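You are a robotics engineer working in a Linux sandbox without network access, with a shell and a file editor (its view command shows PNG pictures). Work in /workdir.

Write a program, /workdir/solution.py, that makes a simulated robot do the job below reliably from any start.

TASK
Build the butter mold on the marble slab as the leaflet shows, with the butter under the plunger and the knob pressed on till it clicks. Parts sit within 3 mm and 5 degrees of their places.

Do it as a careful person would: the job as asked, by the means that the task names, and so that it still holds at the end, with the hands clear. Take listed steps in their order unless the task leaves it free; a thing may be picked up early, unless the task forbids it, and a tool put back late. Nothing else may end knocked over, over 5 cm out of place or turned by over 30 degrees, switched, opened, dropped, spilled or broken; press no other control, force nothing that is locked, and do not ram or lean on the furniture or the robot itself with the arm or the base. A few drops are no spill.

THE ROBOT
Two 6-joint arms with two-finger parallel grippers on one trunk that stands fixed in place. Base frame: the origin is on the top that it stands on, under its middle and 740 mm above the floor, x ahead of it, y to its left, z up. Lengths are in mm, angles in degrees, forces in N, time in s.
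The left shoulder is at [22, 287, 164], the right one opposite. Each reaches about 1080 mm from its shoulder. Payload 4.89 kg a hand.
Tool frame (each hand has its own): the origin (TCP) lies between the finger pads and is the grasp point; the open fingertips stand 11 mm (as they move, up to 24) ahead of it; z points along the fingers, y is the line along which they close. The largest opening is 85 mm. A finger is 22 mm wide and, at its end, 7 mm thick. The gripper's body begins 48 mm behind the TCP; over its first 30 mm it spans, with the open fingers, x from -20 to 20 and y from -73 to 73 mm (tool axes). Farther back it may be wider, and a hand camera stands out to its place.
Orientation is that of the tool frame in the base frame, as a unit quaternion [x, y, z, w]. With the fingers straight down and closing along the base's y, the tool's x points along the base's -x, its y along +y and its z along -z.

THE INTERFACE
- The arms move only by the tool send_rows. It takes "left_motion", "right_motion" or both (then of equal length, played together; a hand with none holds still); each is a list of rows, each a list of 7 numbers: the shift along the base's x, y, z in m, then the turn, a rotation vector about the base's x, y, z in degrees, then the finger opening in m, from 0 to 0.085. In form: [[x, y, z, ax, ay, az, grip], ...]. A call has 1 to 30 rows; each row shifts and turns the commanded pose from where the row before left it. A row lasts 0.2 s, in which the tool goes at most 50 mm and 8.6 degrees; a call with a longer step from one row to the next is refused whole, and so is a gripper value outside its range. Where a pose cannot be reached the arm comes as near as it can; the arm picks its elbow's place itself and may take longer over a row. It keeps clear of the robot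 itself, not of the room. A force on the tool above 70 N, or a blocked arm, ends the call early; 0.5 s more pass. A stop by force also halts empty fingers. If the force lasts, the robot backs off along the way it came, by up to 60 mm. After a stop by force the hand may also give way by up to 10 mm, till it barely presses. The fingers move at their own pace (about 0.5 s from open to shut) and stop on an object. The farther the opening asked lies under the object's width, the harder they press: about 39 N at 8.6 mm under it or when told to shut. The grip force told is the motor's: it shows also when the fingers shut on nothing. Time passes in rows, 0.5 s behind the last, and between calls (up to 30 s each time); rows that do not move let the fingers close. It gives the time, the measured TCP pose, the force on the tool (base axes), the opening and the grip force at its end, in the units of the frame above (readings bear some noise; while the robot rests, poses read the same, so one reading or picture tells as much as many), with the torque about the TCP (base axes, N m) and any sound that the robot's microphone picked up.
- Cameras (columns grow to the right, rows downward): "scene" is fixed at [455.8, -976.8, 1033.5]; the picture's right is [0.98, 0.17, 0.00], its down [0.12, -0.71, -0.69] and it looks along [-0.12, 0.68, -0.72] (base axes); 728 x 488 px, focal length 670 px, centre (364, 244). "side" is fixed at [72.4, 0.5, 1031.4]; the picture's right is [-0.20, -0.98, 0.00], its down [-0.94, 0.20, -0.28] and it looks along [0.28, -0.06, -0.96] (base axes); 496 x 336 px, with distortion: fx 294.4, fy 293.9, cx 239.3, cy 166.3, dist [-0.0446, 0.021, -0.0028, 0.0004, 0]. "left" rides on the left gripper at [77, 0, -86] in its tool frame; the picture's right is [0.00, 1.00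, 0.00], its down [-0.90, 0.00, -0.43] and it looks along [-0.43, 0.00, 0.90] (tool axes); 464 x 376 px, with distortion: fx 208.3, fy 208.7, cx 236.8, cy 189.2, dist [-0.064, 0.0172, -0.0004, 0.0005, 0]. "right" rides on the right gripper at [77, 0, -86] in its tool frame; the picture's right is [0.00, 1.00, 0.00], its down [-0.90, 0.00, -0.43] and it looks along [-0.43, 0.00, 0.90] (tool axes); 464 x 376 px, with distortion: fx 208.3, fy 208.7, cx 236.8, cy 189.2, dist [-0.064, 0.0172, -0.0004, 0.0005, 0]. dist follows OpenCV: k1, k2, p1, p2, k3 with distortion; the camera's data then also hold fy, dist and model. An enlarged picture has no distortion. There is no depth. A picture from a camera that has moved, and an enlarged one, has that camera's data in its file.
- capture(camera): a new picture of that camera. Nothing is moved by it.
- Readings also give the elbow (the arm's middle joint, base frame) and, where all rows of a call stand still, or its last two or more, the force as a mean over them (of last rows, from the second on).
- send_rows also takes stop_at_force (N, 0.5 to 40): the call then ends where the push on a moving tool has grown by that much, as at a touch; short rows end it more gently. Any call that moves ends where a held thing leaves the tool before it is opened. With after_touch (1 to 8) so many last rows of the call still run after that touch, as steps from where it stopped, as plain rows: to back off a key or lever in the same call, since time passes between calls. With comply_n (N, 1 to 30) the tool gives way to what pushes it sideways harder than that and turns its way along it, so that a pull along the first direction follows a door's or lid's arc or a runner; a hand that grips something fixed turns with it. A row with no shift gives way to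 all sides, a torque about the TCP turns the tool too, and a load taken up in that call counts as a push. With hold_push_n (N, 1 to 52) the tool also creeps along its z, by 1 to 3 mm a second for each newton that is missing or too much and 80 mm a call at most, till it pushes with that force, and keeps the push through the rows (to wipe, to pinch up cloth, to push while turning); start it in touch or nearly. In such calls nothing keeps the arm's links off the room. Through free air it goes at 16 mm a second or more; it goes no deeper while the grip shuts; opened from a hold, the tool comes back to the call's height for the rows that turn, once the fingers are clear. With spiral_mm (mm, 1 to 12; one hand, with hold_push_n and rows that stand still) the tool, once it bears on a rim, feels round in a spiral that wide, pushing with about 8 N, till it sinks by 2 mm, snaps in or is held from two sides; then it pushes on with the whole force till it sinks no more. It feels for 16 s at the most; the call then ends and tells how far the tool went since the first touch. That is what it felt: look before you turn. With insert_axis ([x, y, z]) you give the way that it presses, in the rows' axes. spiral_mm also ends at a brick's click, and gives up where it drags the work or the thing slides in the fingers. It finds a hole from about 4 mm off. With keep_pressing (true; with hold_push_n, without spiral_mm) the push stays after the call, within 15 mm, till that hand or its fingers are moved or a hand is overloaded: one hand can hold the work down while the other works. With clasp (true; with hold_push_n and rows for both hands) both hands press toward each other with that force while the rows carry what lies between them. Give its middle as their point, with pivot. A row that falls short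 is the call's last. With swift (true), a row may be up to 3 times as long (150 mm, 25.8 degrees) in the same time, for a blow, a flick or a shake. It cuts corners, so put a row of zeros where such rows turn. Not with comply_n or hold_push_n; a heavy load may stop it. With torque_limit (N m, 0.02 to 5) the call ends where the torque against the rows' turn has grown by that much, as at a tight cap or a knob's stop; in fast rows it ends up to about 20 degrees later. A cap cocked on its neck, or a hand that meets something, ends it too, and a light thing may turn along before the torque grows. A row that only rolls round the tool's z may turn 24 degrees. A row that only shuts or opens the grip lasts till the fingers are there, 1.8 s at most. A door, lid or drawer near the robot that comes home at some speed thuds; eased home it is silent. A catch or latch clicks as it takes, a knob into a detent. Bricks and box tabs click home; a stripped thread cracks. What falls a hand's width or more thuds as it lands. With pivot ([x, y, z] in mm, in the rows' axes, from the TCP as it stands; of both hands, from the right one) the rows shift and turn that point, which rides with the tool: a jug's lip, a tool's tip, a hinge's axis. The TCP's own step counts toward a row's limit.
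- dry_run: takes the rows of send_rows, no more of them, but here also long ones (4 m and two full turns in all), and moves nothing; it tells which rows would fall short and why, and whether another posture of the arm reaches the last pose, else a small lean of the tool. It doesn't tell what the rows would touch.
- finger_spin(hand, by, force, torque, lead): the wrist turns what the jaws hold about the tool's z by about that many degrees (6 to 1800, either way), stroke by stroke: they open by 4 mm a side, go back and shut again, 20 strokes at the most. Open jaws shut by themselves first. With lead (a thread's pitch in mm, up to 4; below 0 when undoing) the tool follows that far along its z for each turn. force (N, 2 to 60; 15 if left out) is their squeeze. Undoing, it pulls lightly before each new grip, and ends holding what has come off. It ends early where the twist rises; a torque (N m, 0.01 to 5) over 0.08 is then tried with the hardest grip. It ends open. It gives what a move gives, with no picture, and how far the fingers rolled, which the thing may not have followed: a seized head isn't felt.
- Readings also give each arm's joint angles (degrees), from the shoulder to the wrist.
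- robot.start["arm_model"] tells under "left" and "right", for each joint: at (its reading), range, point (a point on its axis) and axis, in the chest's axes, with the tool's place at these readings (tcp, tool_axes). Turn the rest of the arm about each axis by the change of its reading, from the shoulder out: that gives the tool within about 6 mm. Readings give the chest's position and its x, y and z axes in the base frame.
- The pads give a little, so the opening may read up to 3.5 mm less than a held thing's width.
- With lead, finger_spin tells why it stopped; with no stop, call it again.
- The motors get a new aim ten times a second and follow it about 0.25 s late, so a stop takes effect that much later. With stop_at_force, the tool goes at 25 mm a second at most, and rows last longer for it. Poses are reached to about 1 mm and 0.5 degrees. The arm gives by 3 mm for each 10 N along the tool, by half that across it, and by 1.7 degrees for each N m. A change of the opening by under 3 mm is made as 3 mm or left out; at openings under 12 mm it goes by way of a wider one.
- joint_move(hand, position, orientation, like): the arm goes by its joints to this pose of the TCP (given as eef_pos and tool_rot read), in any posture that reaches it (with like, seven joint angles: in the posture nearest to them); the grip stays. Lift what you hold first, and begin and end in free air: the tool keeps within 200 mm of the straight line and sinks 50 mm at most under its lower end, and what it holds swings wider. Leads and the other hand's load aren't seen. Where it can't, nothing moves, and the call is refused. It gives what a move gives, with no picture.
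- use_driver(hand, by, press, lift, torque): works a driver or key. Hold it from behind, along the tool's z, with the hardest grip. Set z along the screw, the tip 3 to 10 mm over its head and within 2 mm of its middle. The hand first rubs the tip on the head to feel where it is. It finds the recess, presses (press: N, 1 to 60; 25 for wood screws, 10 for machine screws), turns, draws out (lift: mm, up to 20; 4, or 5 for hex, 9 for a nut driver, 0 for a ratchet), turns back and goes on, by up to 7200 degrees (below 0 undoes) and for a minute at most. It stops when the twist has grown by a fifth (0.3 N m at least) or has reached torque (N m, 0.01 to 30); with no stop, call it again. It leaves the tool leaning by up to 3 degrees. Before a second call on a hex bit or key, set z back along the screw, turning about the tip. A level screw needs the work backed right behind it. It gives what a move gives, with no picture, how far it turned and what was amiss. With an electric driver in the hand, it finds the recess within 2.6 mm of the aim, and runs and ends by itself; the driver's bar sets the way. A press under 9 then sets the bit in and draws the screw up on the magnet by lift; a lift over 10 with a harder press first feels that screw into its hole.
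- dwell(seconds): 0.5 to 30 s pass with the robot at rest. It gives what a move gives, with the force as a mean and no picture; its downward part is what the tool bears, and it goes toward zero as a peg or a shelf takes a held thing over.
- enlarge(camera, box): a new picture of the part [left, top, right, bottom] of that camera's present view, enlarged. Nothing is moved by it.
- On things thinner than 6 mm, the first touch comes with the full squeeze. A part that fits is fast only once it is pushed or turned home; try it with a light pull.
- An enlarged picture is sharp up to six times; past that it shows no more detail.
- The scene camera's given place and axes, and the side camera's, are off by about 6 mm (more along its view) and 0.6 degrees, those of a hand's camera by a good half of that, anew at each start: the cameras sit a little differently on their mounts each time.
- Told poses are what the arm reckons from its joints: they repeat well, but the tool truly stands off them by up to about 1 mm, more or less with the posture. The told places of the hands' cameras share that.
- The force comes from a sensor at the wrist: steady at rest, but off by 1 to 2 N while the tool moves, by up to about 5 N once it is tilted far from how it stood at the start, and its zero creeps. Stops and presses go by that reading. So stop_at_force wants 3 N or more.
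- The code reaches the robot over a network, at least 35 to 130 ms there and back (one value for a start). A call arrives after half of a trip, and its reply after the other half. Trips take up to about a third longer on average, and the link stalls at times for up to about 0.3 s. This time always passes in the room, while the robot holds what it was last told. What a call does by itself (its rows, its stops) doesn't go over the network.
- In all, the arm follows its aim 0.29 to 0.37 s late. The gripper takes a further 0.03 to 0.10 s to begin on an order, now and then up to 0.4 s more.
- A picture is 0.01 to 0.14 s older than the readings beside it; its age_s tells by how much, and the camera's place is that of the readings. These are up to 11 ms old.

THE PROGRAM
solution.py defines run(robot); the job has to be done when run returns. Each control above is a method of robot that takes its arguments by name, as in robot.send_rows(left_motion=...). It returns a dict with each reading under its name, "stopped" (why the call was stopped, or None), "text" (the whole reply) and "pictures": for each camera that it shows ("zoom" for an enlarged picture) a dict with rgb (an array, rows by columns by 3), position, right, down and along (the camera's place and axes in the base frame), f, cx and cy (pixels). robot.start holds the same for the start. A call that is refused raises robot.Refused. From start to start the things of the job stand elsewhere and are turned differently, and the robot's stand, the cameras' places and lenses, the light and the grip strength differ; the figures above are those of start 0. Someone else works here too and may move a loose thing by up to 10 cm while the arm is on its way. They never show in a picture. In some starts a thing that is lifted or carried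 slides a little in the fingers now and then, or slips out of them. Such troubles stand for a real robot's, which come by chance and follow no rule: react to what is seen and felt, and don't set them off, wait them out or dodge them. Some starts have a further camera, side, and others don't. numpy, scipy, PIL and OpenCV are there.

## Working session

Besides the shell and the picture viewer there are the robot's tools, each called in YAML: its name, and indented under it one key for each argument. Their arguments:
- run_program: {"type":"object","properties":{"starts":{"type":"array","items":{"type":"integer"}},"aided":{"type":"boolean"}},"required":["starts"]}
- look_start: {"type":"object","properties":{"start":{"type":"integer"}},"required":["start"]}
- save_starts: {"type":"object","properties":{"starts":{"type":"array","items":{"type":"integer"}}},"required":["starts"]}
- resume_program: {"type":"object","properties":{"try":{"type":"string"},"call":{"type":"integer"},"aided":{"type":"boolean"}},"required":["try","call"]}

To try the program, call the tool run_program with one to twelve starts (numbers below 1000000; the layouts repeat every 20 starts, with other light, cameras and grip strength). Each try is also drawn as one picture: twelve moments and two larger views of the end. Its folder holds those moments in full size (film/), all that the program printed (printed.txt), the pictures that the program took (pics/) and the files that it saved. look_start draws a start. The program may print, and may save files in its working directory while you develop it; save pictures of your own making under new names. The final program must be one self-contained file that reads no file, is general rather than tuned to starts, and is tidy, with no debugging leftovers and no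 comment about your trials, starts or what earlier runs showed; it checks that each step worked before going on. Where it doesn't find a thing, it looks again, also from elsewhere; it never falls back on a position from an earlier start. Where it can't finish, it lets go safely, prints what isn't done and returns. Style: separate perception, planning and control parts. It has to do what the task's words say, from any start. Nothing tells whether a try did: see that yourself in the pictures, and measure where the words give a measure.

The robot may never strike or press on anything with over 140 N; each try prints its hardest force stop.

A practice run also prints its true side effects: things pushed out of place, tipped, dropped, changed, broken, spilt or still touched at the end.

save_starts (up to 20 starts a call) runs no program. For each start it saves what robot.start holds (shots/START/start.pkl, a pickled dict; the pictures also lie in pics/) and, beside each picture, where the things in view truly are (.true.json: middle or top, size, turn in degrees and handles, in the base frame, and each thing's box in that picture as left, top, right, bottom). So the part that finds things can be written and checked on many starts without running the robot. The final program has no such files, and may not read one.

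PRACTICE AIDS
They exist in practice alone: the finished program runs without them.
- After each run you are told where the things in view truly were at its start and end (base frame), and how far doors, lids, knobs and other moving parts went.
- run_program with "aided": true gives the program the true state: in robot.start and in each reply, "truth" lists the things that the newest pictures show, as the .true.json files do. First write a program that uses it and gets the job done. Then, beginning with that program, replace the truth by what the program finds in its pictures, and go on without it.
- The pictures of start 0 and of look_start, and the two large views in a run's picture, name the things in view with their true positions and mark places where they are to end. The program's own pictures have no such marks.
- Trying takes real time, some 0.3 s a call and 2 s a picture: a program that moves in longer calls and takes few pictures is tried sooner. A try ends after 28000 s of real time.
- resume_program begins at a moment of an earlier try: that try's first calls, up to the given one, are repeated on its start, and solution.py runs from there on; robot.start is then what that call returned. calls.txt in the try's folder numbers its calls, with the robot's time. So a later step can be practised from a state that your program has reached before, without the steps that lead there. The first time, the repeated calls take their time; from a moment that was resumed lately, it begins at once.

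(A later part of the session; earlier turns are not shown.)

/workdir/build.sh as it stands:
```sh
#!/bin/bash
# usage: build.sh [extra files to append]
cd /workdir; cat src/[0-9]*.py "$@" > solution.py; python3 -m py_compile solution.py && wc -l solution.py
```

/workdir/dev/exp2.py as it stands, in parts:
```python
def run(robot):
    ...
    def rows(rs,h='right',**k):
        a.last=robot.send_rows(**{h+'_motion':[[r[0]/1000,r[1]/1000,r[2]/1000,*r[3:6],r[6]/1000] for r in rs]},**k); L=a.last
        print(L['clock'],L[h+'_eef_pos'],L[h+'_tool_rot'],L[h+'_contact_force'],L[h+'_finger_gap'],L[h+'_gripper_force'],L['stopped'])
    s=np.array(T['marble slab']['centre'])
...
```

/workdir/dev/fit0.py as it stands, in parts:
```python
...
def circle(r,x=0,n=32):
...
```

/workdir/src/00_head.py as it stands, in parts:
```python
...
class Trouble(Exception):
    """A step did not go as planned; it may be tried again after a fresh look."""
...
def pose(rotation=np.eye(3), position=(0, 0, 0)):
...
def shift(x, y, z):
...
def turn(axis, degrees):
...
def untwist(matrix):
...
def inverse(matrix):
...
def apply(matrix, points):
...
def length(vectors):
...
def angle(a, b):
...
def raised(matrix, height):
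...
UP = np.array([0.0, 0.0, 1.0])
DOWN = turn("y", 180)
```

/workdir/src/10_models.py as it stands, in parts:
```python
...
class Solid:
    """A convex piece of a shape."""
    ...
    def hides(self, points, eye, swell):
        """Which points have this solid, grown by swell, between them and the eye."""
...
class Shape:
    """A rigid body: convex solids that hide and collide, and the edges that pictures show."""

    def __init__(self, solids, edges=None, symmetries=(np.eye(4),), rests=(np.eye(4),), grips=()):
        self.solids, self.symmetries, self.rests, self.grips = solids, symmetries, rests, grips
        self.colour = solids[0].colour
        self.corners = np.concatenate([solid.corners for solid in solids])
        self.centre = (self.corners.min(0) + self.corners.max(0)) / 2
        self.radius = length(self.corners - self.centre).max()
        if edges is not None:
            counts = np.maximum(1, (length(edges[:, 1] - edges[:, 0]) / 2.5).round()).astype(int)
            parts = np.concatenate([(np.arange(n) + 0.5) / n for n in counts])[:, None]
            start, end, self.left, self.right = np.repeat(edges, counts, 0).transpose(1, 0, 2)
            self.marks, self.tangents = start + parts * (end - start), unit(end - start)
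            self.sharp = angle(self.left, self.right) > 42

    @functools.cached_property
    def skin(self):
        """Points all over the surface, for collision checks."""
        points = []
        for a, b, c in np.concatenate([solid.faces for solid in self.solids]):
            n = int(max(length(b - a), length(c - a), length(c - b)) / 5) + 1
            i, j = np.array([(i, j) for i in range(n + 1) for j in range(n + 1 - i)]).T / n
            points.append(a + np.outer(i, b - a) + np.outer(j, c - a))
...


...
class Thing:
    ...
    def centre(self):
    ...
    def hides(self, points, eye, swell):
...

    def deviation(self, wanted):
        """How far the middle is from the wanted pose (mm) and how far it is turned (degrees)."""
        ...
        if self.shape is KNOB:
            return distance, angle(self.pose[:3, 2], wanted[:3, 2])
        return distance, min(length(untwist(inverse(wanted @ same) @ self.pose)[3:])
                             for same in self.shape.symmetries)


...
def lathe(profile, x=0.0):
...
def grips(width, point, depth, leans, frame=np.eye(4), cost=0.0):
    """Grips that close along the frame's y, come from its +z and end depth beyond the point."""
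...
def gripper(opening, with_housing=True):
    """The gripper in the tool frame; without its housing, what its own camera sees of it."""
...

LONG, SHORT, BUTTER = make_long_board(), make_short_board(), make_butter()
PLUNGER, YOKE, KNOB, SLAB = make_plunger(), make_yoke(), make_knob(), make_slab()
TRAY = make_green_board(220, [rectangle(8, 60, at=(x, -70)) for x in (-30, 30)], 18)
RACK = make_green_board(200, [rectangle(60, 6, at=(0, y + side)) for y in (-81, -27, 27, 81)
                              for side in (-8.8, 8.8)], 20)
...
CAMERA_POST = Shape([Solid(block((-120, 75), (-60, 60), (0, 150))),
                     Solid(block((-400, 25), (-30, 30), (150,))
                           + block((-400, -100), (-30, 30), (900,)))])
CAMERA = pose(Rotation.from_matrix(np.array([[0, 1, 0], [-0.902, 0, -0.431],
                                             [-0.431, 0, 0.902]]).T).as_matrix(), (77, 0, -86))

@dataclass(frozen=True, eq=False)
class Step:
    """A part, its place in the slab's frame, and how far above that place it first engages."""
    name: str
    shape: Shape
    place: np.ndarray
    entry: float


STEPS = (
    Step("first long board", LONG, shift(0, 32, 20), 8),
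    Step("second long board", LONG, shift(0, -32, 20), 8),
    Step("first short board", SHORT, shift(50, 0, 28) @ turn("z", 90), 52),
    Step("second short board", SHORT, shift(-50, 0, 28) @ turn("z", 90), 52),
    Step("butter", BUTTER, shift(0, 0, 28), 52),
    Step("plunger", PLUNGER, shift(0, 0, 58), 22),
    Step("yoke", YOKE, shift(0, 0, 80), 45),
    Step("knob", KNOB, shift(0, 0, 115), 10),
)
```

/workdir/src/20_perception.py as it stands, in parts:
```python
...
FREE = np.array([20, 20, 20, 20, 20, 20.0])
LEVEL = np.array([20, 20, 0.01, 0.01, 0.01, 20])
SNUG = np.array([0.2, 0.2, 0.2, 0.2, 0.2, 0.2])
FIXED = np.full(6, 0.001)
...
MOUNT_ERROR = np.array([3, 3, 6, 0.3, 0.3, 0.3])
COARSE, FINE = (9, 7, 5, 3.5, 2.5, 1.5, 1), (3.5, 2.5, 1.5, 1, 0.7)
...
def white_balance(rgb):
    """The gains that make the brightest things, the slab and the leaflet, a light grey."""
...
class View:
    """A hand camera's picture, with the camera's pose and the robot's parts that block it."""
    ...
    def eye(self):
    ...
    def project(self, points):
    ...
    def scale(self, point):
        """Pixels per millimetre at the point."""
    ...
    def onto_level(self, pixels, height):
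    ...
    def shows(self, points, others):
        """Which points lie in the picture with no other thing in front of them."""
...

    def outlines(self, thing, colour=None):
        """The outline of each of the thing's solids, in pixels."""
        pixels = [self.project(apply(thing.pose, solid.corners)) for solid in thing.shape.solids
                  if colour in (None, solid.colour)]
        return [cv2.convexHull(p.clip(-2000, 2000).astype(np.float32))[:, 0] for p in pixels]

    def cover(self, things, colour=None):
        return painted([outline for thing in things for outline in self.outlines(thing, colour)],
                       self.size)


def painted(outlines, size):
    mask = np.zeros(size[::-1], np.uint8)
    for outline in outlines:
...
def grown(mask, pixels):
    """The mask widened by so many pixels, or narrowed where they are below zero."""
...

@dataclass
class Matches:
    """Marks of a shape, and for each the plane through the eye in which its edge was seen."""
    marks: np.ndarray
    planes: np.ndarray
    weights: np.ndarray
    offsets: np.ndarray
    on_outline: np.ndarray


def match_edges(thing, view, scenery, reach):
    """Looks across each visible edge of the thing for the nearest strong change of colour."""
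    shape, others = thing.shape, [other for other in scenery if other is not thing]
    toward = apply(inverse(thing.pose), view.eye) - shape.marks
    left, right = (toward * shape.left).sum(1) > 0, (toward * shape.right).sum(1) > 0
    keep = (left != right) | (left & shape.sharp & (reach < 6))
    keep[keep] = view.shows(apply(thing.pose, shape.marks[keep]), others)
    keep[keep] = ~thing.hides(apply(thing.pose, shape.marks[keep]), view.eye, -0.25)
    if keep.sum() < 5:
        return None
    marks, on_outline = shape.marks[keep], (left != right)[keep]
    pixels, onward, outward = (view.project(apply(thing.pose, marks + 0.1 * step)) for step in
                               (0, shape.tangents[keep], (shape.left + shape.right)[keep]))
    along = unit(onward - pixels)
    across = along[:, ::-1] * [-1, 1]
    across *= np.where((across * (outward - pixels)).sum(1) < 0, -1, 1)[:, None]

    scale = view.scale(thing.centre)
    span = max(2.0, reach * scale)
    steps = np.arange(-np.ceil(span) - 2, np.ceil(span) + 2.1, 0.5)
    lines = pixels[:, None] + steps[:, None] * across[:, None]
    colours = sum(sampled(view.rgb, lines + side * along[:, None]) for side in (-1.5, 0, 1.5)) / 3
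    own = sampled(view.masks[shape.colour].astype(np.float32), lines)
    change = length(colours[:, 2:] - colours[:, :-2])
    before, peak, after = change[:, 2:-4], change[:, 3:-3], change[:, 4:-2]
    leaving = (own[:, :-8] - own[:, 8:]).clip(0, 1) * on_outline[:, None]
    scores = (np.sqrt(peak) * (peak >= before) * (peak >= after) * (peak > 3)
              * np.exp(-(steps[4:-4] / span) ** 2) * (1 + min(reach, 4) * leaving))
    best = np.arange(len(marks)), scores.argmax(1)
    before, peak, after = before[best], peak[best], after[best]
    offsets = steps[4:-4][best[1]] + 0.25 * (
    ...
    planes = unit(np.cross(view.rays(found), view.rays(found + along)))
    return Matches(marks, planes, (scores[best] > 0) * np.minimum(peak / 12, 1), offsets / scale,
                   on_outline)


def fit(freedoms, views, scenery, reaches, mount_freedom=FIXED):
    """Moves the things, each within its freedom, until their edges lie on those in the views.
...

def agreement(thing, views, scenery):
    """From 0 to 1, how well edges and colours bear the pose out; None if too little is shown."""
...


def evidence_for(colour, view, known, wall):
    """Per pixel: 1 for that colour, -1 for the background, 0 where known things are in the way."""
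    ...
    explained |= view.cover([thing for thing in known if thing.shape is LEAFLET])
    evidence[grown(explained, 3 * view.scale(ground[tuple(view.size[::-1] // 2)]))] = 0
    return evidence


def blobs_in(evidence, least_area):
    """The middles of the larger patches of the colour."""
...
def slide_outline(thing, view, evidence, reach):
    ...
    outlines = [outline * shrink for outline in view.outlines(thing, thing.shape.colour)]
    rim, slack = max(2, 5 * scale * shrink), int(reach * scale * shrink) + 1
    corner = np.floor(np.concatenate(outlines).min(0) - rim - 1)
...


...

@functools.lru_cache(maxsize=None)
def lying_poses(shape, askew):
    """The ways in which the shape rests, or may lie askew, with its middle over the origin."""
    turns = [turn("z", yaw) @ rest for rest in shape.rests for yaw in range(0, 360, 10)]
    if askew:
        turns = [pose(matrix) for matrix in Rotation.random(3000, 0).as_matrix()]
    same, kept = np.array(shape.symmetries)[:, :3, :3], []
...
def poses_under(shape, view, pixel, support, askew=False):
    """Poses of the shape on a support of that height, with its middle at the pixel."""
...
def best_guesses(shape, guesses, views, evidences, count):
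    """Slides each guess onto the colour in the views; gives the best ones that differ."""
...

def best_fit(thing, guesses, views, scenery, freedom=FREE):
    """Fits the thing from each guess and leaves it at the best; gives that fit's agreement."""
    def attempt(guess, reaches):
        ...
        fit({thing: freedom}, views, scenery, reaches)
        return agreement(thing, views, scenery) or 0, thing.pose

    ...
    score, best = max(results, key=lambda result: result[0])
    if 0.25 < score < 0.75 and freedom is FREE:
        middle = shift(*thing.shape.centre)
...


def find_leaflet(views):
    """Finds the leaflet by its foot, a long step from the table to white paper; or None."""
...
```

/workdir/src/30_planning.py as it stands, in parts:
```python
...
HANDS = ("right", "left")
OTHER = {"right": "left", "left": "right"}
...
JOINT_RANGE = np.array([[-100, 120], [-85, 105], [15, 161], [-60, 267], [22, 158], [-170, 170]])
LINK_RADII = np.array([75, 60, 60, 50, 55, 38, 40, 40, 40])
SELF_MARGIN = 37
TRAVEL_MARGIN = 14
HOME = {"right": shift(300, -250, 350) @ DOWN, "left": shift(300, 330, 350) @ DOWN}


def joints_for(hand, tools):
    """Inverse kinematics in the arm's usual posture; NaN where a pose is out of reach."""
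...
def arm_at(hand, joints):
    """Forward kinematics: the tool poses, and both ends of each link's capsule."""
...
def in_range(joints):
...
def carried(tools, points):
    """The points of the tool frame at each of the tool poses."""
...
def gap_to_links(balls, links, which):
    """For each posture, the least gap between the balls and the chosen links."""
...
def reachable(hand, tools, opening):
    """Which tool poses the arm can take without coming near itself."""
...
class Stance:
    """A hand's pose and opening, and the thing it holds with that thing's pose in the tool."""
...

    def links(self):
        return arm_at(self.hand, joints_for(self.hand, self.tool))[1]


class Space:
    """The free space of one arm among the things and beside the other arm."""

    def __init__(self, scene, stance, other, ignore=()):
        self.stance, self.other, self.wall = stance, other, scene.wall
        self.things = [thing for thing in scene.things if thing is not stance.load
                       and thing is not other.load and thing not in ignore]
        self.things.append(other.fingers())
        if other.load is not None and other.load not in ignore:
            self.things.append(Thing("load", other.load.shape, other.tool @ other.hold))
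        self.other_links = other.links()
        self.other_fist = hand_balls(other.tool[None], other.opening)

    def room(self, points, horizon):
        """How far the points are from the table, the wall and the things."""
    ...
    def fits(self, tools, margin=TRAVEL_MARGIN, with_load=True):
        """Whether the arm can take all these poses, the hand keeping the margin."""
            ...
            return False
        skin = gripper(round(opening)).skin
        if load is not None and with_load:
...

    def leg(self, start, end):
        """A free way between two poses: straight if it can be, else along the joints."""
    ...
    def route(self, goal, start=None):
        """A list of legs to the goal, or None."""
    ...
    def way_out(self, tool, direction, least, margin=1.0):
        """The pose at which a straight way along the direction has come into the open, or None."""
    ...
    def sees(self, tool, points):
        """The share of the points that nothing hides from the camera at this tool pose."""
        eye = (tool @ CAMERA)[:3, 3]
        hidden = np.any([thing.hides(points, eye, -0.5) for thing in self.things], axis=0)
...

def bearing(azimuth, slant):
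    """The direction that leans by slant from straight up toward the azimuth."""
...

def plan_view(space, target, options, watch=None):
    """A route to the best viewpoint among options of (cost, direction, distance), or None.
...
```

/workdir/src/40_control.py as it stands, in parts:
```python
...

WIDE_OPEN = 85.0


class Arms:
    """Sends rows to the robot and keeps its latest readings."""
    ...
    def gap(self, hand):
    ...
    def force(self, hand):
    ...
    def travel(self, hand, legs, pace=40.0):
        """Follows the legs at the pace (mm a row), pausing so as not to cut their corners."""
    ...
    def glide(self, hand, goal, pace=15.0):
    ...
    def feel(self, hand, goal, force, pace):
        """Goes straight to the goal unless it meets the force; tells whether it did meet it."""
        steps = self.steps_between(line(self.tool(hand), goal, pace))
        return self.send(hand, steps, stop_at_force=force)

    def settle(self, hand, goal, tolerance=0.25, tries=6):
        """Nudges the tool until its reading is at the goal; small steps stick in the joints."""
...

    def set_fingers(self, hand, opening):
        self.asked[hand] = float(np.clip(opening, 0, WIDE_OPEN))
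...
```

```bash
cd /workdir && python3 - <<'E'
s=open('src/20_perception.py').read()
a=s.index('    def outlines(self'); b=s.index('    def cover(self')
s=s[:a]+'''    def outlines(self, thing, colour=None):
        """The outline of each of the thing's solids, as far as it lies ahead, in pixels."""
        found = []
        for solid in thing.shape.solids:
            corners = apply(inverse(self.pose) @ thing.pose, solid.corners)
            ahead, behind = corners[corners[:, 2] > 20], corners[corners[:, 2] <= 20][:, None]
            if len(ahead) and colour in (None, solid.colour):
                cuts = ahead + (behind - ahead) * (ahead[:, 2:] - 20) / (ahead - behind)[..., 2:]
                pixels = self.project(apply(self.pose, np.r_[ahead, cuts.reshape(-1, 3)]))
                found.append(cv2.convexHull(pixels.astype(np.float32))[:, 0])
        return found

'''+s[b:]
a=s.index('def agreement'); b=s.index('def evidence_for')
s=s[:a]+'''def colours_met(thing, view, scenery):
    """For each point inside the thing that the view shows, whether it has the right colour."""
    others, met = [other for other in scenery if other is not thing], []
    for solid in thing.shape.solids:
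        points = apply(thing.pose, solid.inside)
        x, y = view.project(points[view.shows(points, others)]).round().astype(int).T
        met += list(view.masks[solid.colour][y, x])
    return met


def agreement(thing, views, scenery):
    """From 0 to 1, how well the edges and the colours in the views bear the thing's pose out."""
    scores, weights = [0], [20]
    for view in views:
        matches, colours = match_edges(thing, view, scenery, 1.0), colours_met(thing, view, scenery)
        if matches is not None and colours:
            close = abs(matches.offsets) < max(0.7, 1 / view.scale(thing.centre))
            scores.append(np.mean(close & (matches.weights > 0.3)) * np.mean(colours))
            weights.append(4 * len(matches.marks))
    return np.average(scores, weights=weights) * (thing.corners[:, 2].min() > -6)


def gone_from(view, things, scenery):
    """The things of which the view should show much, but whose colour is not there."""
    shown = [(thing, colours_met(thing, view, scenery)) for thing in things]
    return [thing for thing, met in shown if np.mean(met or [1]) < 0.45
            and len(met) > 0.4 * sum(len(solid.inside) for solid in thing.shape.solids)]


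'''+s[b:]
s=s.replace('return agreement(thing, views, scenery) or 0, thing.pose','return agreement(thing, views, scenery), thing.pose')
s=s.replace('''    evidence[grown(explained, 3 * view.scale(ground[tuple(view.size[::-1] // 2)]))] = 0
    return evidence
''','''    evidence[grown(explained, 3 * view.scale(view.onto_level(view.size / 2, 20)))] = 0
    return cv2.GaussianBlur(evidence, (0, 0), 0.8)
''')
s=s.replace('''    rim, slack = max(2''','''    if not outlines:
        return 0, view.project(thing.centre)
    rim, slack = max(2''')
s=s.replace("    on_outline: np.ndarray\n","").replace('''offsets / scale,
                   on_outline)''','offsets / scale)')
open('src/20_perception.py','w').write(s)

s=open('src/10_models.py').read()
a=s.index('@dataclass(frozen=True, eq=False)\nclass Step')
s=s[:a]+'''@dataclass(frozen=True, eq=False)
class Step:
    """A part and its place in the slab's frame.

    It first engages entry above that place. The guides are points of earlier steps' parts,
    in the slab's frame, that it has to meet wherever they truly are.
    """
    name: str
    shape: Shape
    place: np.ndarray
    entry: float
    guides: tuple = ()


WALLS = ((0, (0, 32, 75)), (1, (0, -32, 75)), (2, (50, 0, 75)), (3, (-50, 0, 75)))
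STEPS = (
    Step("first long board", LONG, shift(0, 32, 20), 8),
    Step("second long board", LONG, shift(0, -32, 20), 8),
    Step("first short board", SHORT, shift(50, 0, 28) @ turn("z", 90), 52,
         ((0, (50, 32, 70)), (1, (50, -32, 70)))),
    Step("second short board", SHORT, shift(-50, 0, 28) @ turn("z", 90), 52,
         ((0, (-50, 32, 70)), (1, (-50, -32, 70)))),
    Step("butter", BUTTER, shift(0, 0, 28), 52, WALLS),
    Step("plunger", PLUNGER, shift(0, 0, 58), 22, WALLS),
    Step("yoke", YOKE, shift(0, 0, 80), 45, ((2, (50, 0, 92)), (3, (-50, 0, 92)))),
    Step("knob", KNOB, shift(0, 0, 115), 10, ((5, (0, 0, 122)),)),
)


class Scene:
    """What is known of the table: the things on it, and the parts that are built in so far."""

    def __init__(self):
        self.things = [Thing("camera post", CAMERA_POST, np.eye(4))]
        self.built = []
        self.slab = Thing("slab", SLAB, np.eye(4))
        self.wall = 700.0

    @property
    def mold(self):
        return [self.slab] + self.built

    def loose(self, shape):
        return [thing for thing in self.things if thing.shape is shape and thing not in self.built]

    def seat(self, step):
        """The pose that the step's part has to take, given where its guides truly are."""
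        wanted = self.slab.pose @ step.place
        if not step.guides:
            return wanted
        meant = apply(self.slab.pose, [point for _, point in step.guides])
        found = np.array([apply(self.built[index].pose @ inverse(self.built[index].nearest(
            self.slab.pose @ STEPS[index].place)), point)
            for (index, _), point in zip(step.guides, meant)])
        before, after = ((points - points.mean(0)) @ [1, 1j, 0] for points in (meant, found))
        yaw = np.angle(np.vdot(before, after), deg=True) if len(meant) == 2 else 0
        return (shift(*found.mean(0)[:2], 0) @ turn("z", yaw) @ shift(*-meant.mean(0)[:2], 0)
                @ wanted)


'''
s=s.replace('''    def deviation(self, wanted):''','''    def nearest(self, wanted):
        """Of the poses that look like the wanted one, the one least turned from this thing's."""
        return max((wanted @ same for same in self.shape.symmetries),
                   key=lambda option: np.sum(option[:3, :3] * self.pose[:3, :3]))

    def deviation(self, wanted):''')
s=s.replace('''        return distance, min(length(untwist(inverse(wanted @ same) @ self.pose)[3:])
                             for same in self.shape.symmetries)''','''        return distance, length(untwist(inverse(self.nearest(wanted)) @ self.pose)[3:])''')
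open('src/10_models.py','w').write(s)

s=open('src/30_planning.py').read()
s=s.replace('''    def links(self):
        return arm_at(self.hand, joints_for(self.hand, self.tool))[1]
''','''    def links(self):
        return arm_at(self.hand, joints_for(self.hand, self.tool))[1]

    def limbs(self, count):
        """The arm's first links as things that hide what lies behind them."""
        things = []
        for (start, end), radius in zip(self.links()[0, :count], LINK_RADII):
            along = Rotation.align_vectors([end - start], [UP])[0].as_matrix()
            things.append(Thing("link", rod(radius, round(length(end - start))), pose(along, start)))
        return things


def screens(stance, other):
    """The parts of the robot that may block the view of the stance's camera."""
    return [stance.fingers(with_housing=False), other.fingers()] + stance.limbs(6) + other.limbs(9)
''')
s=s.replace('''    def __init__(self, scene, stance, other, ignore=()):
        self.stance, self.other, self.wall = stance, other, scene.wall
        self.things = [thing for thing in scene.things if thing is not stance.load
                       and thing is not other.load and thing not in ignore]
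        self.things.append(other.fingers())
        if other.load is not None and other.load not in ignore:
            self.things.append(Thing("load", other.load.shape, other.tool @ other.hold))
''','''    def __init__(self, scene, stance, other, moved=()):
        """The moved things are stand-ins, at other poses, for the things of the same name."""
        self.stance, self.other, self.wall = stance, other, scene.wall
        things = {thing.name: thing for thing in [*scene.things, *moved, other.fingers()]}
        if stance.load is not None:
            del things[stance.load.name]
        self.things = list(things.values())
''')
a=s.index('        skin = gripper(round(opening)).skin'); b=s.index('    def leg(')
s=s[:a]+'''        skins = [(gripper(round(opening)).skin, margin)]
        if load is not None and with_load:
            outside = apply(self.stance.hold, load.shape.skin)
            balls = carried(tools, outside[::5]), np.zeros(len(outside[::5]))
            if min(gap_to_links(balls, links, np.arange(7)).min(),
                   gap_to_links(balls, self.other_links, everything).min()) < 15:
                return False
            skins.append((outside, margin + SLIDE_MARGIN))
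        return all(self.room(carried(some, skin).reshape(-1, 3), least + 1).min() >= least
                   for skin, least in skins for some in np.array_split(tools, len(tools) // 8 + 1))

'''+s[b:]
s=s.replace('TRAVEL_MARGIN = 14\n','TRAVEL_MARGIN = 14\nSLIDE_MARGIN = 12\n')
a=s.index('        eye = (tool @ CAMERA)[:3, 3]'); b=s.index('def bearing')
s=s[:a]+'''        robot = screens(Stance(self.stance.hand, tool, self.stance.opening), self.other)
        return 1 - np.any([thing.hides(points, (tool @ CAMERA)[:3, 3], -0.5)
                           for thing in self.things + robot], axis=0).mean()


'''+s[b:]
s=s.rstrip('\n')+'''


@dataclass
class Access:
    """How a hand comes at a part, to take it or to leave it.

    With the fingers at the opening, it moves straight between outside and the tool pose;
    with the part in its fingers, straight between the tool pose and above.
    """
    tool: np.ndarray
    opening: float
    outside: np.ndarray
    above: np.ndarray


def access(scene, stance, other, part_pose, rise, margin):
    """The access to the stance's load at that pose, or None."""
    part = Thing(stance.load.name, stance.load.shape, part_pose)
    tool = part_pose @ inverse(stance.hold)
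    for play in (20, 13, 8):
        opening = min(stance.opening + play, WIDE_OPEN)
        empty = Space(scene, Stance(stance.hand, tool, opening), other, [part])
        if empty.fits(tool, margin):
            ways = (empty.way_out(tool, away, 45, margin) for away in (-tool[:3, 2], UP))
            outside = next((way for way in ways if way is not None), None)
            above = outside is not None and Space(scene, stance, other).way_out(tool, UP, rise, margin)
            if outside is not None and above is not None:
                return Access(tool, opening, outside, above)
    return None


def strain(hand, tools):
    """A cost for each tool pose: it grows with the lean and near the ends of the joints' ranges."""
    joints = joints_for(hand, tools)
    reserve = np.minimum(joints - JOINT_RANGE[:, 0], JOINT_RANGE[:, 1] - joints).min(1)
    cost = angle(tools[:, :3, 2], -UP) / 30 + (20 - reserve).clip(min=0) / 6
    cost += abs(joints[:, 5]) / 300
    usable = in_range(joints)
    usable[usable] = reachable(hand, tools[usable], 40)
    return np.where(usable, cost, np.inf)


def release_pose(step, seat, hold):
    """Where the part is let go: at its seat, or above it where the fingers do not fit in."""
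    if step.shape is not BUTTER:
        return seat
    fingers = apply(seat @ inverse(hold), gripper(48).solids[1].corners)
    return raised(seat, max(0, seat[2, 3] + step.entry + 1.5 - fingers[:, 2].min()))


def plan_placing(scene, stance, other, step):
    """For the part in the hand: the cheapest seat, its cost and its access; or None."""
    seats = np.array([scene.seat(step) @ same for same in step.shape.symmetries])
    costs = strain(stance.hand, seats @ inverse(stance.hold))
    for index in np.argsort(costs)[:min(6, np.isfinite(costs).sum())]:
        way = access(scene, stance, other, release_pose(step, seats[index], stance.hold),
                     round(step.entry) + 20, 0.8)
        if way:
            return seats[index], way
    return None


def plan_pick(scene, stances, parts, step):
    """The cheapest grip with which one hand can both take one of the parts and seat it."""
    seats = np.array([scene.seat(step) @ same for same in step.shape.symmetries])
    tools = np.array([grip.tool for grip in step.shape.grips])
    options = []
    for hand, part in itertools.product(HANDS, parts):
        taking = strain(hand, part.pose @ tools) + [grip.cost for grip in step.shape.grips]
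        for index in np.flatnonzero(np.isfinite(taking)):
            cost = taking[index] + strain(hand, seats @ tools[index]).min()
            cost += length(part.centre - HOME[hand][:3, 3]) / 200
            if np.isfinite(cost):
                options.append((cost, hand, part, step.shape.grips[index]))
    options.sort(key=lambda option: option[0])
    for margin in (3.0, 1.0):
        for _, hand, part, grip in options[:120]:
            stance = Stance(hand, part.pose @ grip.tool, grip.width, part, inverse(grip.tool))
            way = access(scene, stance, stances[OTHER[hand]], part.pose, 30, margin)
            if way and plan_placing(scene, stance, stances[OTHER[hand]], step):
                return stance, way
    return None


'''
s=s.replace('SELF_MARGIN = 37','WIDE_OPEN = 85.0\nSELF_MARGIN = 37')
open('src/30_planning.py','w').write(s)

s=open('src/10_models.py').read()
s=s.replace('''LONG, SHORT, BUTTER = make''','''@functools.lru_cache(maxsize=None)
def rod(radius, span):
    return Shape([Solid([ring[::3] for ring in lathe([(radius, -20), (radius, span + 20)])])])


LONG, SHORT, BUTTER = make''')
open('src/10_models.py','w').write(s)
s=open('src/40_control.py').read()
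s=s.replace('WIDE_OPEN = 85.0\n\n\n','')
open('src/40_control.py','w').write(s)
E
cat > src/50_job.py <<'E'
# ======================================================================================
# Job
# ======================================================================================

SEEN, SURE = 0.42, 0.55     # agreements at which a pose counts as found, and as confirmed
LOOKOUTS = {"right": [HOME["right"], shift(220, -200, 350) @ DOWN, shift(380, -120, 380) @ DOWN],
            "left": [HOME["left"], shift(260, 160, 380) @ DOWN, shift(380, 200, 380) @ DOWN]}


class Workshop:
    """The robot at the table: it moves among the known things, and looks to keep them known."""

    def __init__(self, robot):
        self.arms, self.scene = Arms(robot), Scene()
        self.lenses = robot.start["pictures"]
        self.gains, self.mounts = {}, {hand: np.eye(4) for hand in HANDS}
        self.loads, self.holds = dict.fromkeys(HANDS), dict.fromkeys(HANDS, np.eye(4))

    def stance(self, hand):
        tool, load = self.arms.tool(hand), self.loads[hand]
        if load is not None:
            load.pose = tool @ self.holds[hand]
        return Stance(hand, tool, self.arms.gap(hand), load, self.holds[hand])

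    def space(self, hand):
        return Space(self.scene, self.stance(hand), self.stance(OTHER[hand]))

    def go(self, hand, goal):
        if abs(untwist(inverse(goal) @ self.arms.tool(hand))).max() < 2:
            return
        legs = self.space(hand).route(goal)
        if legs is None:
            raise Trouble(f"no free way for the {hand} hand")
        self.arms.travel(hand, legs, 40 if self.loads[hand] is None else 25)

    def go_home(self):
        """Sends the empty hands home, the one that is in the other's way first."""
        hands = [hand for hand in HANDS if self.loads[hand] is None]
        for hand in sorted(hands, key=lambda hand: self.space(hand).route(HOME[hand]) is None):
            self.go(hand, HOME[hand])

    def go_viewing(self, hand, target, options, watch=None):
        legs = plan_view(self.space(hand), target, options, watch)
        if legs:
            self.arms.travel(hand, legs)
        return bool(legs)

    def look(self, hand, target=None, radius=None):
        """A view of all that the hand's camera sees, or of that radius around the target."""
        stance, lens = self.stance(hand), self.lenses[hand]
        size = np.array(lens["rgb"].shape[1::-1])
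        corner, extent = np.zeros(2), size
        if target is not None:
            local = apply(inverse(stance.tool @ CAMERA), target)
            focus = lens["f"] / max(local[2], 30)
            extent = size * np.clip(2 * radius * focus / size[1], 1 / 6, 1)
            corner = ([lens["cx"], lens["cy"]] + focus * local[:2] - extent / 2).clip(0, size - extent)
        picture = self.arms.picture(hand, [*corner, *(corner + extent)])
        if hand not in self.gains:
            self.gains[hand] = white_balance(picture["rgb"])
        return View(picture, self.gains[hand], self.mounts[hand],
                    screens(stance, self.stance(OTHER[hand])))

    def look_at(self, hand, thing, border=15):
        return self.look(hand, thing.centre, thing.shape.radius + border)

    def besides(self, thing):
        return [other for other in self.scene.things if other is not thing]

    def spot(self, thing, hand, wide, askew):
        """The best agreement and pose of the thing among the patches of its colour in the view."""
        shape, known = thing.shape, self.besides(thing)
        evidence = evidence_for(shape.colour, wide, known, self.scene.wall)
        fixture = shape in (SLAB, TRAY, RACK)
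        least = 0.2 * (shape.radius * wide.scale(wide.onto_level(wide.size / 2, 20))) ** 2
        found = [(0, thing.pose)]
        for pixel in blobs_in(evidence, least):
            rough = best_guesses(shape, poses_under(shape, wide, pixel, 0 if fixture else 6, askew),
                                 [wide], [evidence], 8)
            if rough[0][0] < 0.25:
                continue
            trial = Thing(thing.name, shape, rough[0][1])
            close = self.look_at(hand, trial, 30)
            score = best_fit(trial, [guess for _, guess in rough], [close], known,
                             LEVEL if fixture else GROUNDED)
            found.append((score, trial.pose))
        return max(found, key=lambda entry: entry[0])

    def find(self, thing, hands):
        """Looks for the thing all over the table, from one lookout after another."""
        if thing in self.scene.things:
            self.scene.things.remove(thing)
        for askew, index, hand in itertools.product((False, True), range(3), hands):
            if self.loads[hand] is None and self.space(hand).route(LOOKOUTS[hand][index]):
                self.go(hand, LOOKOUTS[hand][index])
                score, thing.pose = self.spot(thing, hand, self.look(hand), askew)
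                if score > SEEN:
                    self.scene.things.append(thing)
                    return
        raise Trouble(f"the {thing.name} is not to be seen")

    def leave_start(self):
        """Lifts the hands over the leaflet's height, then takes them home."""
        for hand in HANDS:
            tool = self.arms.tool(hand)
            self.arms.glide(hand, raised(tool, max(5, HOME[hand][2, 3] - tool[2, 3])), 30)
        self.go_home()

    def calibrate(self, hand):
        """Finds how the hand's camera sits on its mount, from several views of the slab."""
        slab = self.scene.slab
        views = [self.look_at(hand, slab)]
        for azimuth, slant, distance in ((180, 30, 280), (70, 25, 240), (-70, 25, 260), (0, 5, 220)):
            options = [(abs(off) / 30, bearing(azimuth + off, slant), distance) for off in (0, -30, 30)]
            if self.go_viewing(hand, slab.centre, options):
                views.append(self.look_at(hand, slab))
        change = fit({slab: LEVEL}, views, self.scene.things, (14, 12, *COARSE, 1), MOUNT_ERROR)
        self.go(hand, HOME[hand])
        if len(views) < 3 or agreement(slab, views, self.scene.things) < SURE:
            raise Trouble(f"the views of the {hand} camera do not agree")
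        self.mounts[hand] = self.mounts[hand] @ change

    def survey(self):
        scene = self.scene
        self.leave_start()
        leaflet = find_leaflet([self.look(hand) for hand in HANDS])
        if leaflet is not None:
            scene.things.append(leaflet)
            scene.wall = leaflet.pose[0, 3] + 175
        self.find(scene.slab, HANDS[::-1])
        for hand in HANDS:
            self.calibrate(hand)
        self.find(Thing("rack", RACK, np.eye(4)), HANDS[::-1])
        self.find(Thing("tray", TRAY, np.eye(4)), HANDS)
        for step in STEPS:
            part = Thing(f"{step.name}", step.shape, np.eye(4))
            self.find(part, HANDS[::-1] if step.shape in (LONG, SHORT) else HANDS)

    def review(self):
        """From home, notices the things that have been moved and finds them again."""
        self.go_home()
        scene = self.scene
        for hand in HANDS:
            things = [thing for thing in scene.things if thing.shape.colour
                      and thing not in scene.built]
            for thing in gone_from(self.look(hand), things, scene.things):
                self.find(thing, (hand, OTHER[hand]))
                self.go_home()

    def inspect(self, part):
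        """Finds the exact pose of a loose part from two sides, with the nearer hand."""
        hand = min(HANDS, key=lambda hand: length(HOME[hand][:3, 3] - part.centre))
        views, nearby = [], []
        for _ in range(2):
            earlier = [view.eye - part.centre for view in views]
            options = [(abs(slant - 32) / 20 + sum(max(0, 45 - angle(bearing(azimuth, slant), other))
                                                   for other in earlier) / 8,
                        bearing(azimuth, slant), 250)
                       for azimuth in range(0, 360, 30) for slant in (17, 32)]
            space = Space(self.scene, self.stance(hand), self.stance(OTHER[hand]))
            if self.go_viewing(hand, part.centre, options, part.corners[::7] + 12 * UP):
                views.append(self.look_at(hand, part, 20))
                nearby.append(self.look_at(hand, part, 110))
        known, shape = self.besides(part), part.shape
        evidences = [evidence_for(shape.colour, view, known, self.scene.wall) for view in views]
        expected = part.pose
        for askew in (False, True) if views else ():
            guesses = poses_under(shape, views[0], views[0].project(apply(expected, shape.centre)), 6, askew)
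            guesses = [guess for _, guess in best_guesses(shape, guesses, views, evidences, 5)]
            if best_fit(part, [expected] + guesses, views, known) > SURE:
                return hand
        self.find(part, (hand, OTHER[hand]))
        raise Trouble(f"the {part.name} did not lie as expected")


class Builder:
    """Carries out the leaflet's steps."""

    def __init__(self, shop):
        self.shop, self.arms, self.scene = shop, shop.arms, shop.scene

    def holder(self):
        return next((hand for hand in HANDS if self.shop.loads[hand] is not None), None)

    def pick(self, step):
        shop, arms = self.shop, self.arms
        shop.review()
        homes = {hand: Stance(hand, HOME[hand], WIDE_OPEN) for hand in HANDS}
        parts = self.scene.loose(step.shape)
        plan = plan_pick(self.scene, homes, parts, step) if len(parts) > 1 else None
        part = plan[0].load if plan else parts[0]
        looker = shop.inspect(part)
        plan = plan_pick(self.scene, homes, [part], step)
        if plan is None:
            raise Trouble(f"no grip on the {part.name} will do")
        stance, way = plan
        hand = stance.hand
        if hand != looker:
            shop.go_home()
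        arms.set_fingers(hand, way.opening)
        shop.go(hand, way.outside)
        self.confirm_unmoved(hand, part)
        if arms.feel(hand, way.tool, 8, 5):
            arms.glide(hand, way.outside)
            raise Trouble(f"the fingers met something on the way to the {part.name}")
        arms.settle(hand, way.tool, 0.5, 2)
        arms.set_fingers(hand, stance.opening - (3 if step.shape is BUTTER else 10))
        if abs(arms.gap(hand) - stance.opening + 1) > 3.5:
            arms.set_fingers(hand, way.opening)
            arms.glide(hand, way.outside)
            raise Trouble(f"the fingers did not close on the {part.name}")
        shop.loads[hand], shop.holds[hand] = part, inverse(arms.tool(hand)) @ part.pose
        self.width = arms.gap(hand)
        arms.glide(hand, way.above, 10)
        self.confirm_held(hand)

    def confirm_unmoved(self, hand, part):
        expected, things = part.pose, self.scene.things
        score = best_fit(part, [expected], [self.shop.look_at(hand, part)], things, GROUNDED)
        distance, degrees = part.deviation(expected)
        part.pose = expected
        if score < SEEN or distance > 5 or degrees > 8:
            raise Trouble(f"the {part.name} has moved")

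    def confirm_held(self, hand):
        part = self.shop.stance(hand).load
        if self.arms.gap(hand) < self.width - 1.5:
            self.shop.loads[hand] = None
            self.arms.set_fingers(hand, WIDE_OPEN)
            raise Trouble(f"the {part.name} slipped out")

    def measure(self, step, part, hands):
        """Fits the part and the mold to fresh views; gives the part's agreement."""
        scene = self.scene
        middle = apply(scene.seat(step), step.shape.centre) + step.entry / 2 * UP
        views = [self.shop.look(hand, middle, 65 if step.shape is KNOB else 105) for hand in hands]
        fit({scene.slab: FIXED, **dict.fromkeys(scene.built, SNUG), part: FREE}, views, scene.things,
            COARSE + (0.7,))
        return agreement(part, views, scene.things)

    def measure_hold(self, step, hand):
        self.confirm_held(hand)
        stance = self.shop.stance(hand)
        score = self.measure(step, stance.load, HANDS)
        if score < SEEN:
            raise Trouble(f"the {stance.load.name} is not seen in the fingers")
        self.shop.holds[hand] = inverse(stance.tool) @ stance.load.pose

    def post_observer(self, step, hand):
        """Puts the other hand where its camera sees the held part and its seat from the side."""
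        seat, closing = self.scene.seat(step), self.arms.tool(hand)[:3, 1]
        middle = apply(seat, step.shape.centre) + step.entry / 2 * UP
        watch = np.r_[apply(seat, step.shape.corners[::5]) + (step.entry + 5) * UP]
        options = [(abs(slant - 55) / 15 + (1 - abs(bearing(azimuth, 90) @ closing)) + far / 40,
                    bearing(azimuth, slant), 260 + far)
                   for azimuth in range(0, 360, 20) for slant in (40, 55, 65) for far in (0, 60)]
        self.arms.set_fingers(OTHER[hand], WIDE_OPEN)
        self.shop.go_viewing(OTHER[hand], middle, options, watch)

    def place(self, step):
        shop, arms, scene, hand = self.shop, self.arms, self.scene, self.holder()
        part = shop.loads[hand]
        shop.go_home()
        plan = plan_placing(scene, shop.stance(hand), shop.stance(OTHER[hand]), step)
        if plan is None:
            raise Trouble(f"the {part.name} cannot be seated with this grip")
        seat, way = plan
        shop.go(hand, way.above)
        self.post_observer(step, hand)
        same = inverse(scene.seat(step)) @ seat

        def tool_at(height):
            return raised(scene.seat(step) @ same, height) @ inverse(shop.holds[hand])

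        self.measure_hold(step, hand)
        arms.settle(hand, tool_at((way.above @ shop.holds[hand])[2, 3] - seat[2, 3]), 1, 1)
        arms.feel(hand, tool_at(step.entry + 4), 8, 5)
        for _ in range(4):
            self.measure_hold(step, hand)
            miss = untwist(inverse(raised(scene.seat(step) @ same, step.entry + 4)) @ part.pose)
            if length(miss[:2]) < 0.35 and length(miss[3:]) < 0.4:
                break
            arms.settle(hand, tool_at(step.entry + 4))
        drop = release_pose(step, seat, shop.holds[hand])[2, 3] - seat[2, 3]
        arms.feel(hand, tool_at(drop if drop else -2), 10, 4)
        if step.shape is KNOB:
            arms.feel(hand, tool_at(-15), 40, 2)
        arms.set_fingers(hand, way.opening)
        shop.stance(hand)
        shop.loads[hand] = None
        arms.glide(hand, way.outside)
        part.pose = scene.seat(step) @ same
        score = self.measure(step, part, HANDS)
        distance, degrees = part.deviation(scene.slab.pose @ step.place)
        if score < SEEN or distance > 3 or degrees > 5:
            raise Trouble(f"the {part.name} does not sit in its place")
        scene.built.append(part)

    def build(self):
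        for step in STEPS:
            for attempt in range(3):
                try:
                    if self.holder() is None:
                        self.pick(step)
                    self.place(step)
                    break
                except Trouble as trouble:
                    print(f"{step.name}: {trouble}")
            else:
                return


def run(robot):
    shop = Workshop(robot)
    shop.survey()
    Builder(shop).build()
    shop.go_home()
E
sed -i 's/^LEVEL = np.array.*/GROUNDED = np.array([20, 20, 0.6, 20, 20, 20])\n&/' src/20_perception.py
sed -i 's/if 0.25 < score < 0.75 and freedom is FREE:/if 0.25 < score < 0.75 and freedom is not LEVEL:/' src/20_perception.py
cat > dev/dbg.py <<'E'


# ---- development aids (not part of the final program) ----
import pickle, time, traceback
np.set_printoptions(precision=2, suppress=True, linewidth=170)
DBG = dict(n=0, log=[], shop=None, truth={})
def _overlay(v, things, scenery):
    im = np.clip(v.rgb * 1.2, 0, 255).astype(np.uint8)
    for t in things:
        m = match_edges(t, v, scenery, 1.0)
        if m is None: continue
        good = (m.weights > .3) & (abs(m.offsets) < max(.7, 1 / v.scale(t.centre)))
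        for p, g in zip(v.project(apply(t.pose, m.marks)), good):
            cv2.circle(im, tuple(p.round().astype(int).tolist()), 0, (0, 255, 255) if g else (255, 0, 255), 2)
    return cv2.copyMakeBorder(im, 0, max(0, 384 - im.shape[0]), 0, max(0, 464 - im.shape[1]), 0)[:384, :464]
def _save(tag, views, things, scenery):
    DBG['n'] += 1
    cv2.imwrite(f"o{DBG['n']:03d}_{tag.replace(' ', '_')}.jpg", np.hstack([_overlay(v, things, scenery) for v in views])[..., ::-1])
    return DBG['n']
def _say(*a): print(f"[{DBG['calls']:3d} {DBG['shop'].arms.reading['clock']:5.0f}]", *a)
def _wrap(owner, name, after):
    inner = owner[name] if isinstance(owner, dict) else getattr(owner, name)
    def outer(*a, **k):
        t0 = time.process_time(); r = inner(*a, **k); DBG['dt'] = time.process_time() - t0
        after(r, *a, **k); return r
    if isinstance(owner, dict): owner[name] = outer
    else: setattr(owner, name, outer)
def _ypr(T): return Rotation.from_matrix(T[:3, :3]).as_euler('ZYX', degrees=True).round(1)
_wrap(globals(), 'best_fit', lambda r, t, g, v, s, *f: _say(f"  fit {t.name} {r:.2f}", t.centre.round(1), _ypr(t.pose), '#', _save('fit_' + t.name, v, [t], s), f"{DBG['dt']:.1f}s"))
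def _agree(r, t, v, s): DBG['views'] = v
_wrap(globals(), 'agreement', _agree)
def _measured(r, b, step, part, hands):
    seat = part.nearest(b.scene.seat(step))
    _say(f"  measure {part.name} {r:.2f} off", untwist(inverse(seat) @ part.pose), '#', _save('m_' + part.name, DBG['views'], b.scene.mold + [part], b.scene.things))
_wrap(Builder, 'measure', _measured)
_wrap(Arms, 'feel', lambda r, a, h, g, f, p: _say('  feel', h, 'stop' if r else 'free', 'left', (g[:3, 3] - a.tool(h)[:3, 3]).round(2), 'F', a.force(h), a.reading['stopped'] or '', a.sounds))
_wrap(Arms, 'set_fingers', lambda r, a, h, o: _say('  fingers', h, round(o, 1), 'gap', a.gap(h), 'N', a.reading[h + '_gripper_force']))
_wrap(globals(), 'plan_pick', lambda r, *a: _say('plan_pick', r and (r[0].hand, r[0].load.name, r[1].tool[:3, 3].round(), 'lean', angle(r[1].tool[:3, 2], -UP).round(), 'open', r[1].opening), f"{DBG['dt']:.1f}s"))
_wrap(globals(), 'plan_view', lambda r, s, *a: (r is None or DBG['dt'] > 4) and _say('plan_view', s.stance.hand, r is not None, f"{DBG['dt']:.1f}s"))
_wrap(globals(), 'gone_from', lambda r, v, t, s: r and _say('gone', [x.name for x in r], '#', _save('gone', [v], r, s)))
class _Spy:
    def __init__(s, r): s.r = r; s.start = r.start; s.Refused = r.Refused; DBG['calls'] = 0
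    def __getattr__(s, n):
        def call(**k):
            DBG['calls'] += 1; r = getattr(s.r, n)(**k)
            extra = [l for l in r['text'].splitlines() if any(w in l.lower() for w in ('sound', 'click', 'thud', 'heard', 'short', 'slip', 'left the'))]
            if extra or (r.get('stopped') and 'stop_at_force' not in k): print('      >>', n, r.get('stopped'), extra)
            return r
        return call
_init = Workshop.__init__
def _new(s, r): _init(s, r); DBG['shop'] = s
Workshop.__init__ = _new
_run = run
def run(robot):
    try: _run(_Spy(robot))
    except Exception: print(traceback.format_exc())
E
./build.sh dev/dbg.py
```

```text
1680 solution.py
```

run_program:
  starts: [25]

```text
start 25: the program ran to its end; ended at 481 s after 318 calls; force stops 0; side effects: none; picture: runs/010_start25/film.png
truly, at the start (base frame, mm): marble slab middle [325.0, 61.0, 14.0], turned -83.0 degrees; long mold board middle [430.0, 337.0, 38.0], turned -92.0 degrees; short mold board middle [376.0, 339.0, 42.0], turned -92.0 degrees; long mold board middle [322.0, 340.0, 38.0], turned -92.0 degrees; short mold board middle [268.0, 342.0, 42.0], turned -92.0 degrees; cold butter block middle [427.0, -167.0, 23.0], turned -39.0 degrees; butter plunger middle [442.0, -292.0, 42.0], turned 77.0 degrees; mold yoke middle [240.0, -273.0, 14.0], turned -73.0 degrees; plunger knob middle [294.0, -120.0, 26.0], turned 36.0 degrees; butter mold leaflet middle [595.0, 65.0, 133.0], turned -89.0 degrees; green rack board middle [349.0, 339.0, 10.0], turned -92.0 degrees; ball of twine middle [626.0, 610.0, 35.0], turned -160.0 degrees; green parts board middle [346.0, -195.0, 9.0], turned -90.0 degrees
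truly, at the end (base frame, mm): marble slab middle [325.0, 61.0, 14.0], turned -83.0 degrees; long mold board middle [294.0, 58.0, 50.0], turned 97.0 degrees; short mold board middle [320.0, 111.0, 62.0], turned -174.0 degrees; long mold board middle [358.0, 65.0, 50.0], turned 97.0 degrees; short mold board middle [332.0, 12.0, 62.0], turned -173.0 degrees; cold butter block middle [398.0, -99.0, 23.0], turned 2.0 degrees; butter plunger middle [442.0, -292.0, 42.0], turned 77.0 degrees; mold yoke middle [240.0, -273.0, 14.0], turned -73.0 degrees; plunger knob middle [294.0, -120.0, 26.0], turned 36.0 degrees; butter mold leaflet middle [595.0, 65.0, 133.0], turned -89.0 degrees; green parts board middle [346.0, -195.0, 9.0], turned -90.0 degrees; green rack board middle [348.0, 339.0, 10.0], turned -92.0 degrees
left 30.0 gap 30.0 N 0.2
[228   330]   measure first short board 0.63 off [-0.   -0.43  0.08 -0.57  0.01 -0.57] # 48
[238   350]   fit second short board 0.60 [267.1 340.9  40.9] [88.5  0.1 -0. ] # 49 1.1s
[238   350] plan_pick ('left', 'second short board', array([267., 339.,  52.]), 'lean', np.float64(10.0), 'open', 30) 0.3s
[239   353]   fingers left 30 gap 30.0 N 0.0
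[242   361]   fit second short board 0.67 [268.1 341.6  41.4] [88.5 -0.2  0.1] # 50 0.3s
[243   365]   feel left free left [0.25 0.05 0.1 ] F [ 0.6 -0.9  0.6]  []
[244   366]   fingers left 0 gap 10.0 N 27.1
[247   376]   fingers right 85.0 gap 85.0 N 0.0
[250   381]   measure second short board 0.84 off [ 1.83  0.77 88.06  0.47  0.06  0.32] # 51
[252   385]   feel left free left [ 0.08 -0.12 -0.27] F [-0.6  0.1  0.3]  []
[254   385]   measure second short board 0.81 off [-0.36  0.16 56.12 -0.06  0.33 -0.12] # 52
[262   392]   measure second short board 0.81 off [ 0.36 -0.43 55.77  0.12 -0.1  -0.07] # 53
[270   399]   measure second short board 0.80 off [-0.07 -0.6  55.85  0.08 -0.23 -0.13] # 54
[278   407]   measure second short board 0.79 off [-0.15 -0.75 56.34 -0.09  0.16  0.22] # 55
[285   418]   feel left free left [-0.35  0.2  -2.34] F [-0.6  0.4  3.5]  []
[286   419]   fingers left 30.0 gap 30.0 N 0.0
[289   421]   measure second short board 0.66 off [ 0.33 -0.04 -0.06  0.23  0.02  0.48] # 56
[299   439]   fit butter 0.98 [ 427.2 -166.7   23.7] [141.1   0.   -0.1] # 57 0.4s
[299   439] plan_pick ('right', 'butter', array([ 427., -167.,   47.]), 'lean', np.float64(0.0), 'open', 68) 0.3s
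[300   441]   fingers right 68 gap 68.0 N 0.0
[302   447]   fit butter 0.96 [ 427.2 -167.3   23.8] [141.1  -0.4   0.1] # 58 0.1s
[303   450]   feel right free left [-0.34  0.64 -0.31] F [-0.4  0.2  0.5]  []
[305   452]   fingers right 45 gap 46.4 N 3.2
      >> send_rows stopped in row 24 (right hand): the held thing left the tool; the commanded pose is now the measured one ['heard: thud', 'stopped in row 24 (right hand): the held thing left the tool; the commanded pose is now the measured one']
butter: the right hand did not get where it was sent
[309   465]   fingers left 85.0 gap 85.0 N 0.0
[312   468]   measure butter 0.00 off [  2.93  -6.85 105.47 -14.84  10.09   3.01] # 59
butter: the butter is not seen in the fingers
[314   473]   fingers left 85.0 gap 85.0 N 0.0
[317   477]   measure butter 0.00 off [  3.06  -5.88 106.49 -11.7    9.12   1.77] # 60
butter: the butter is not seen in the fingers
```

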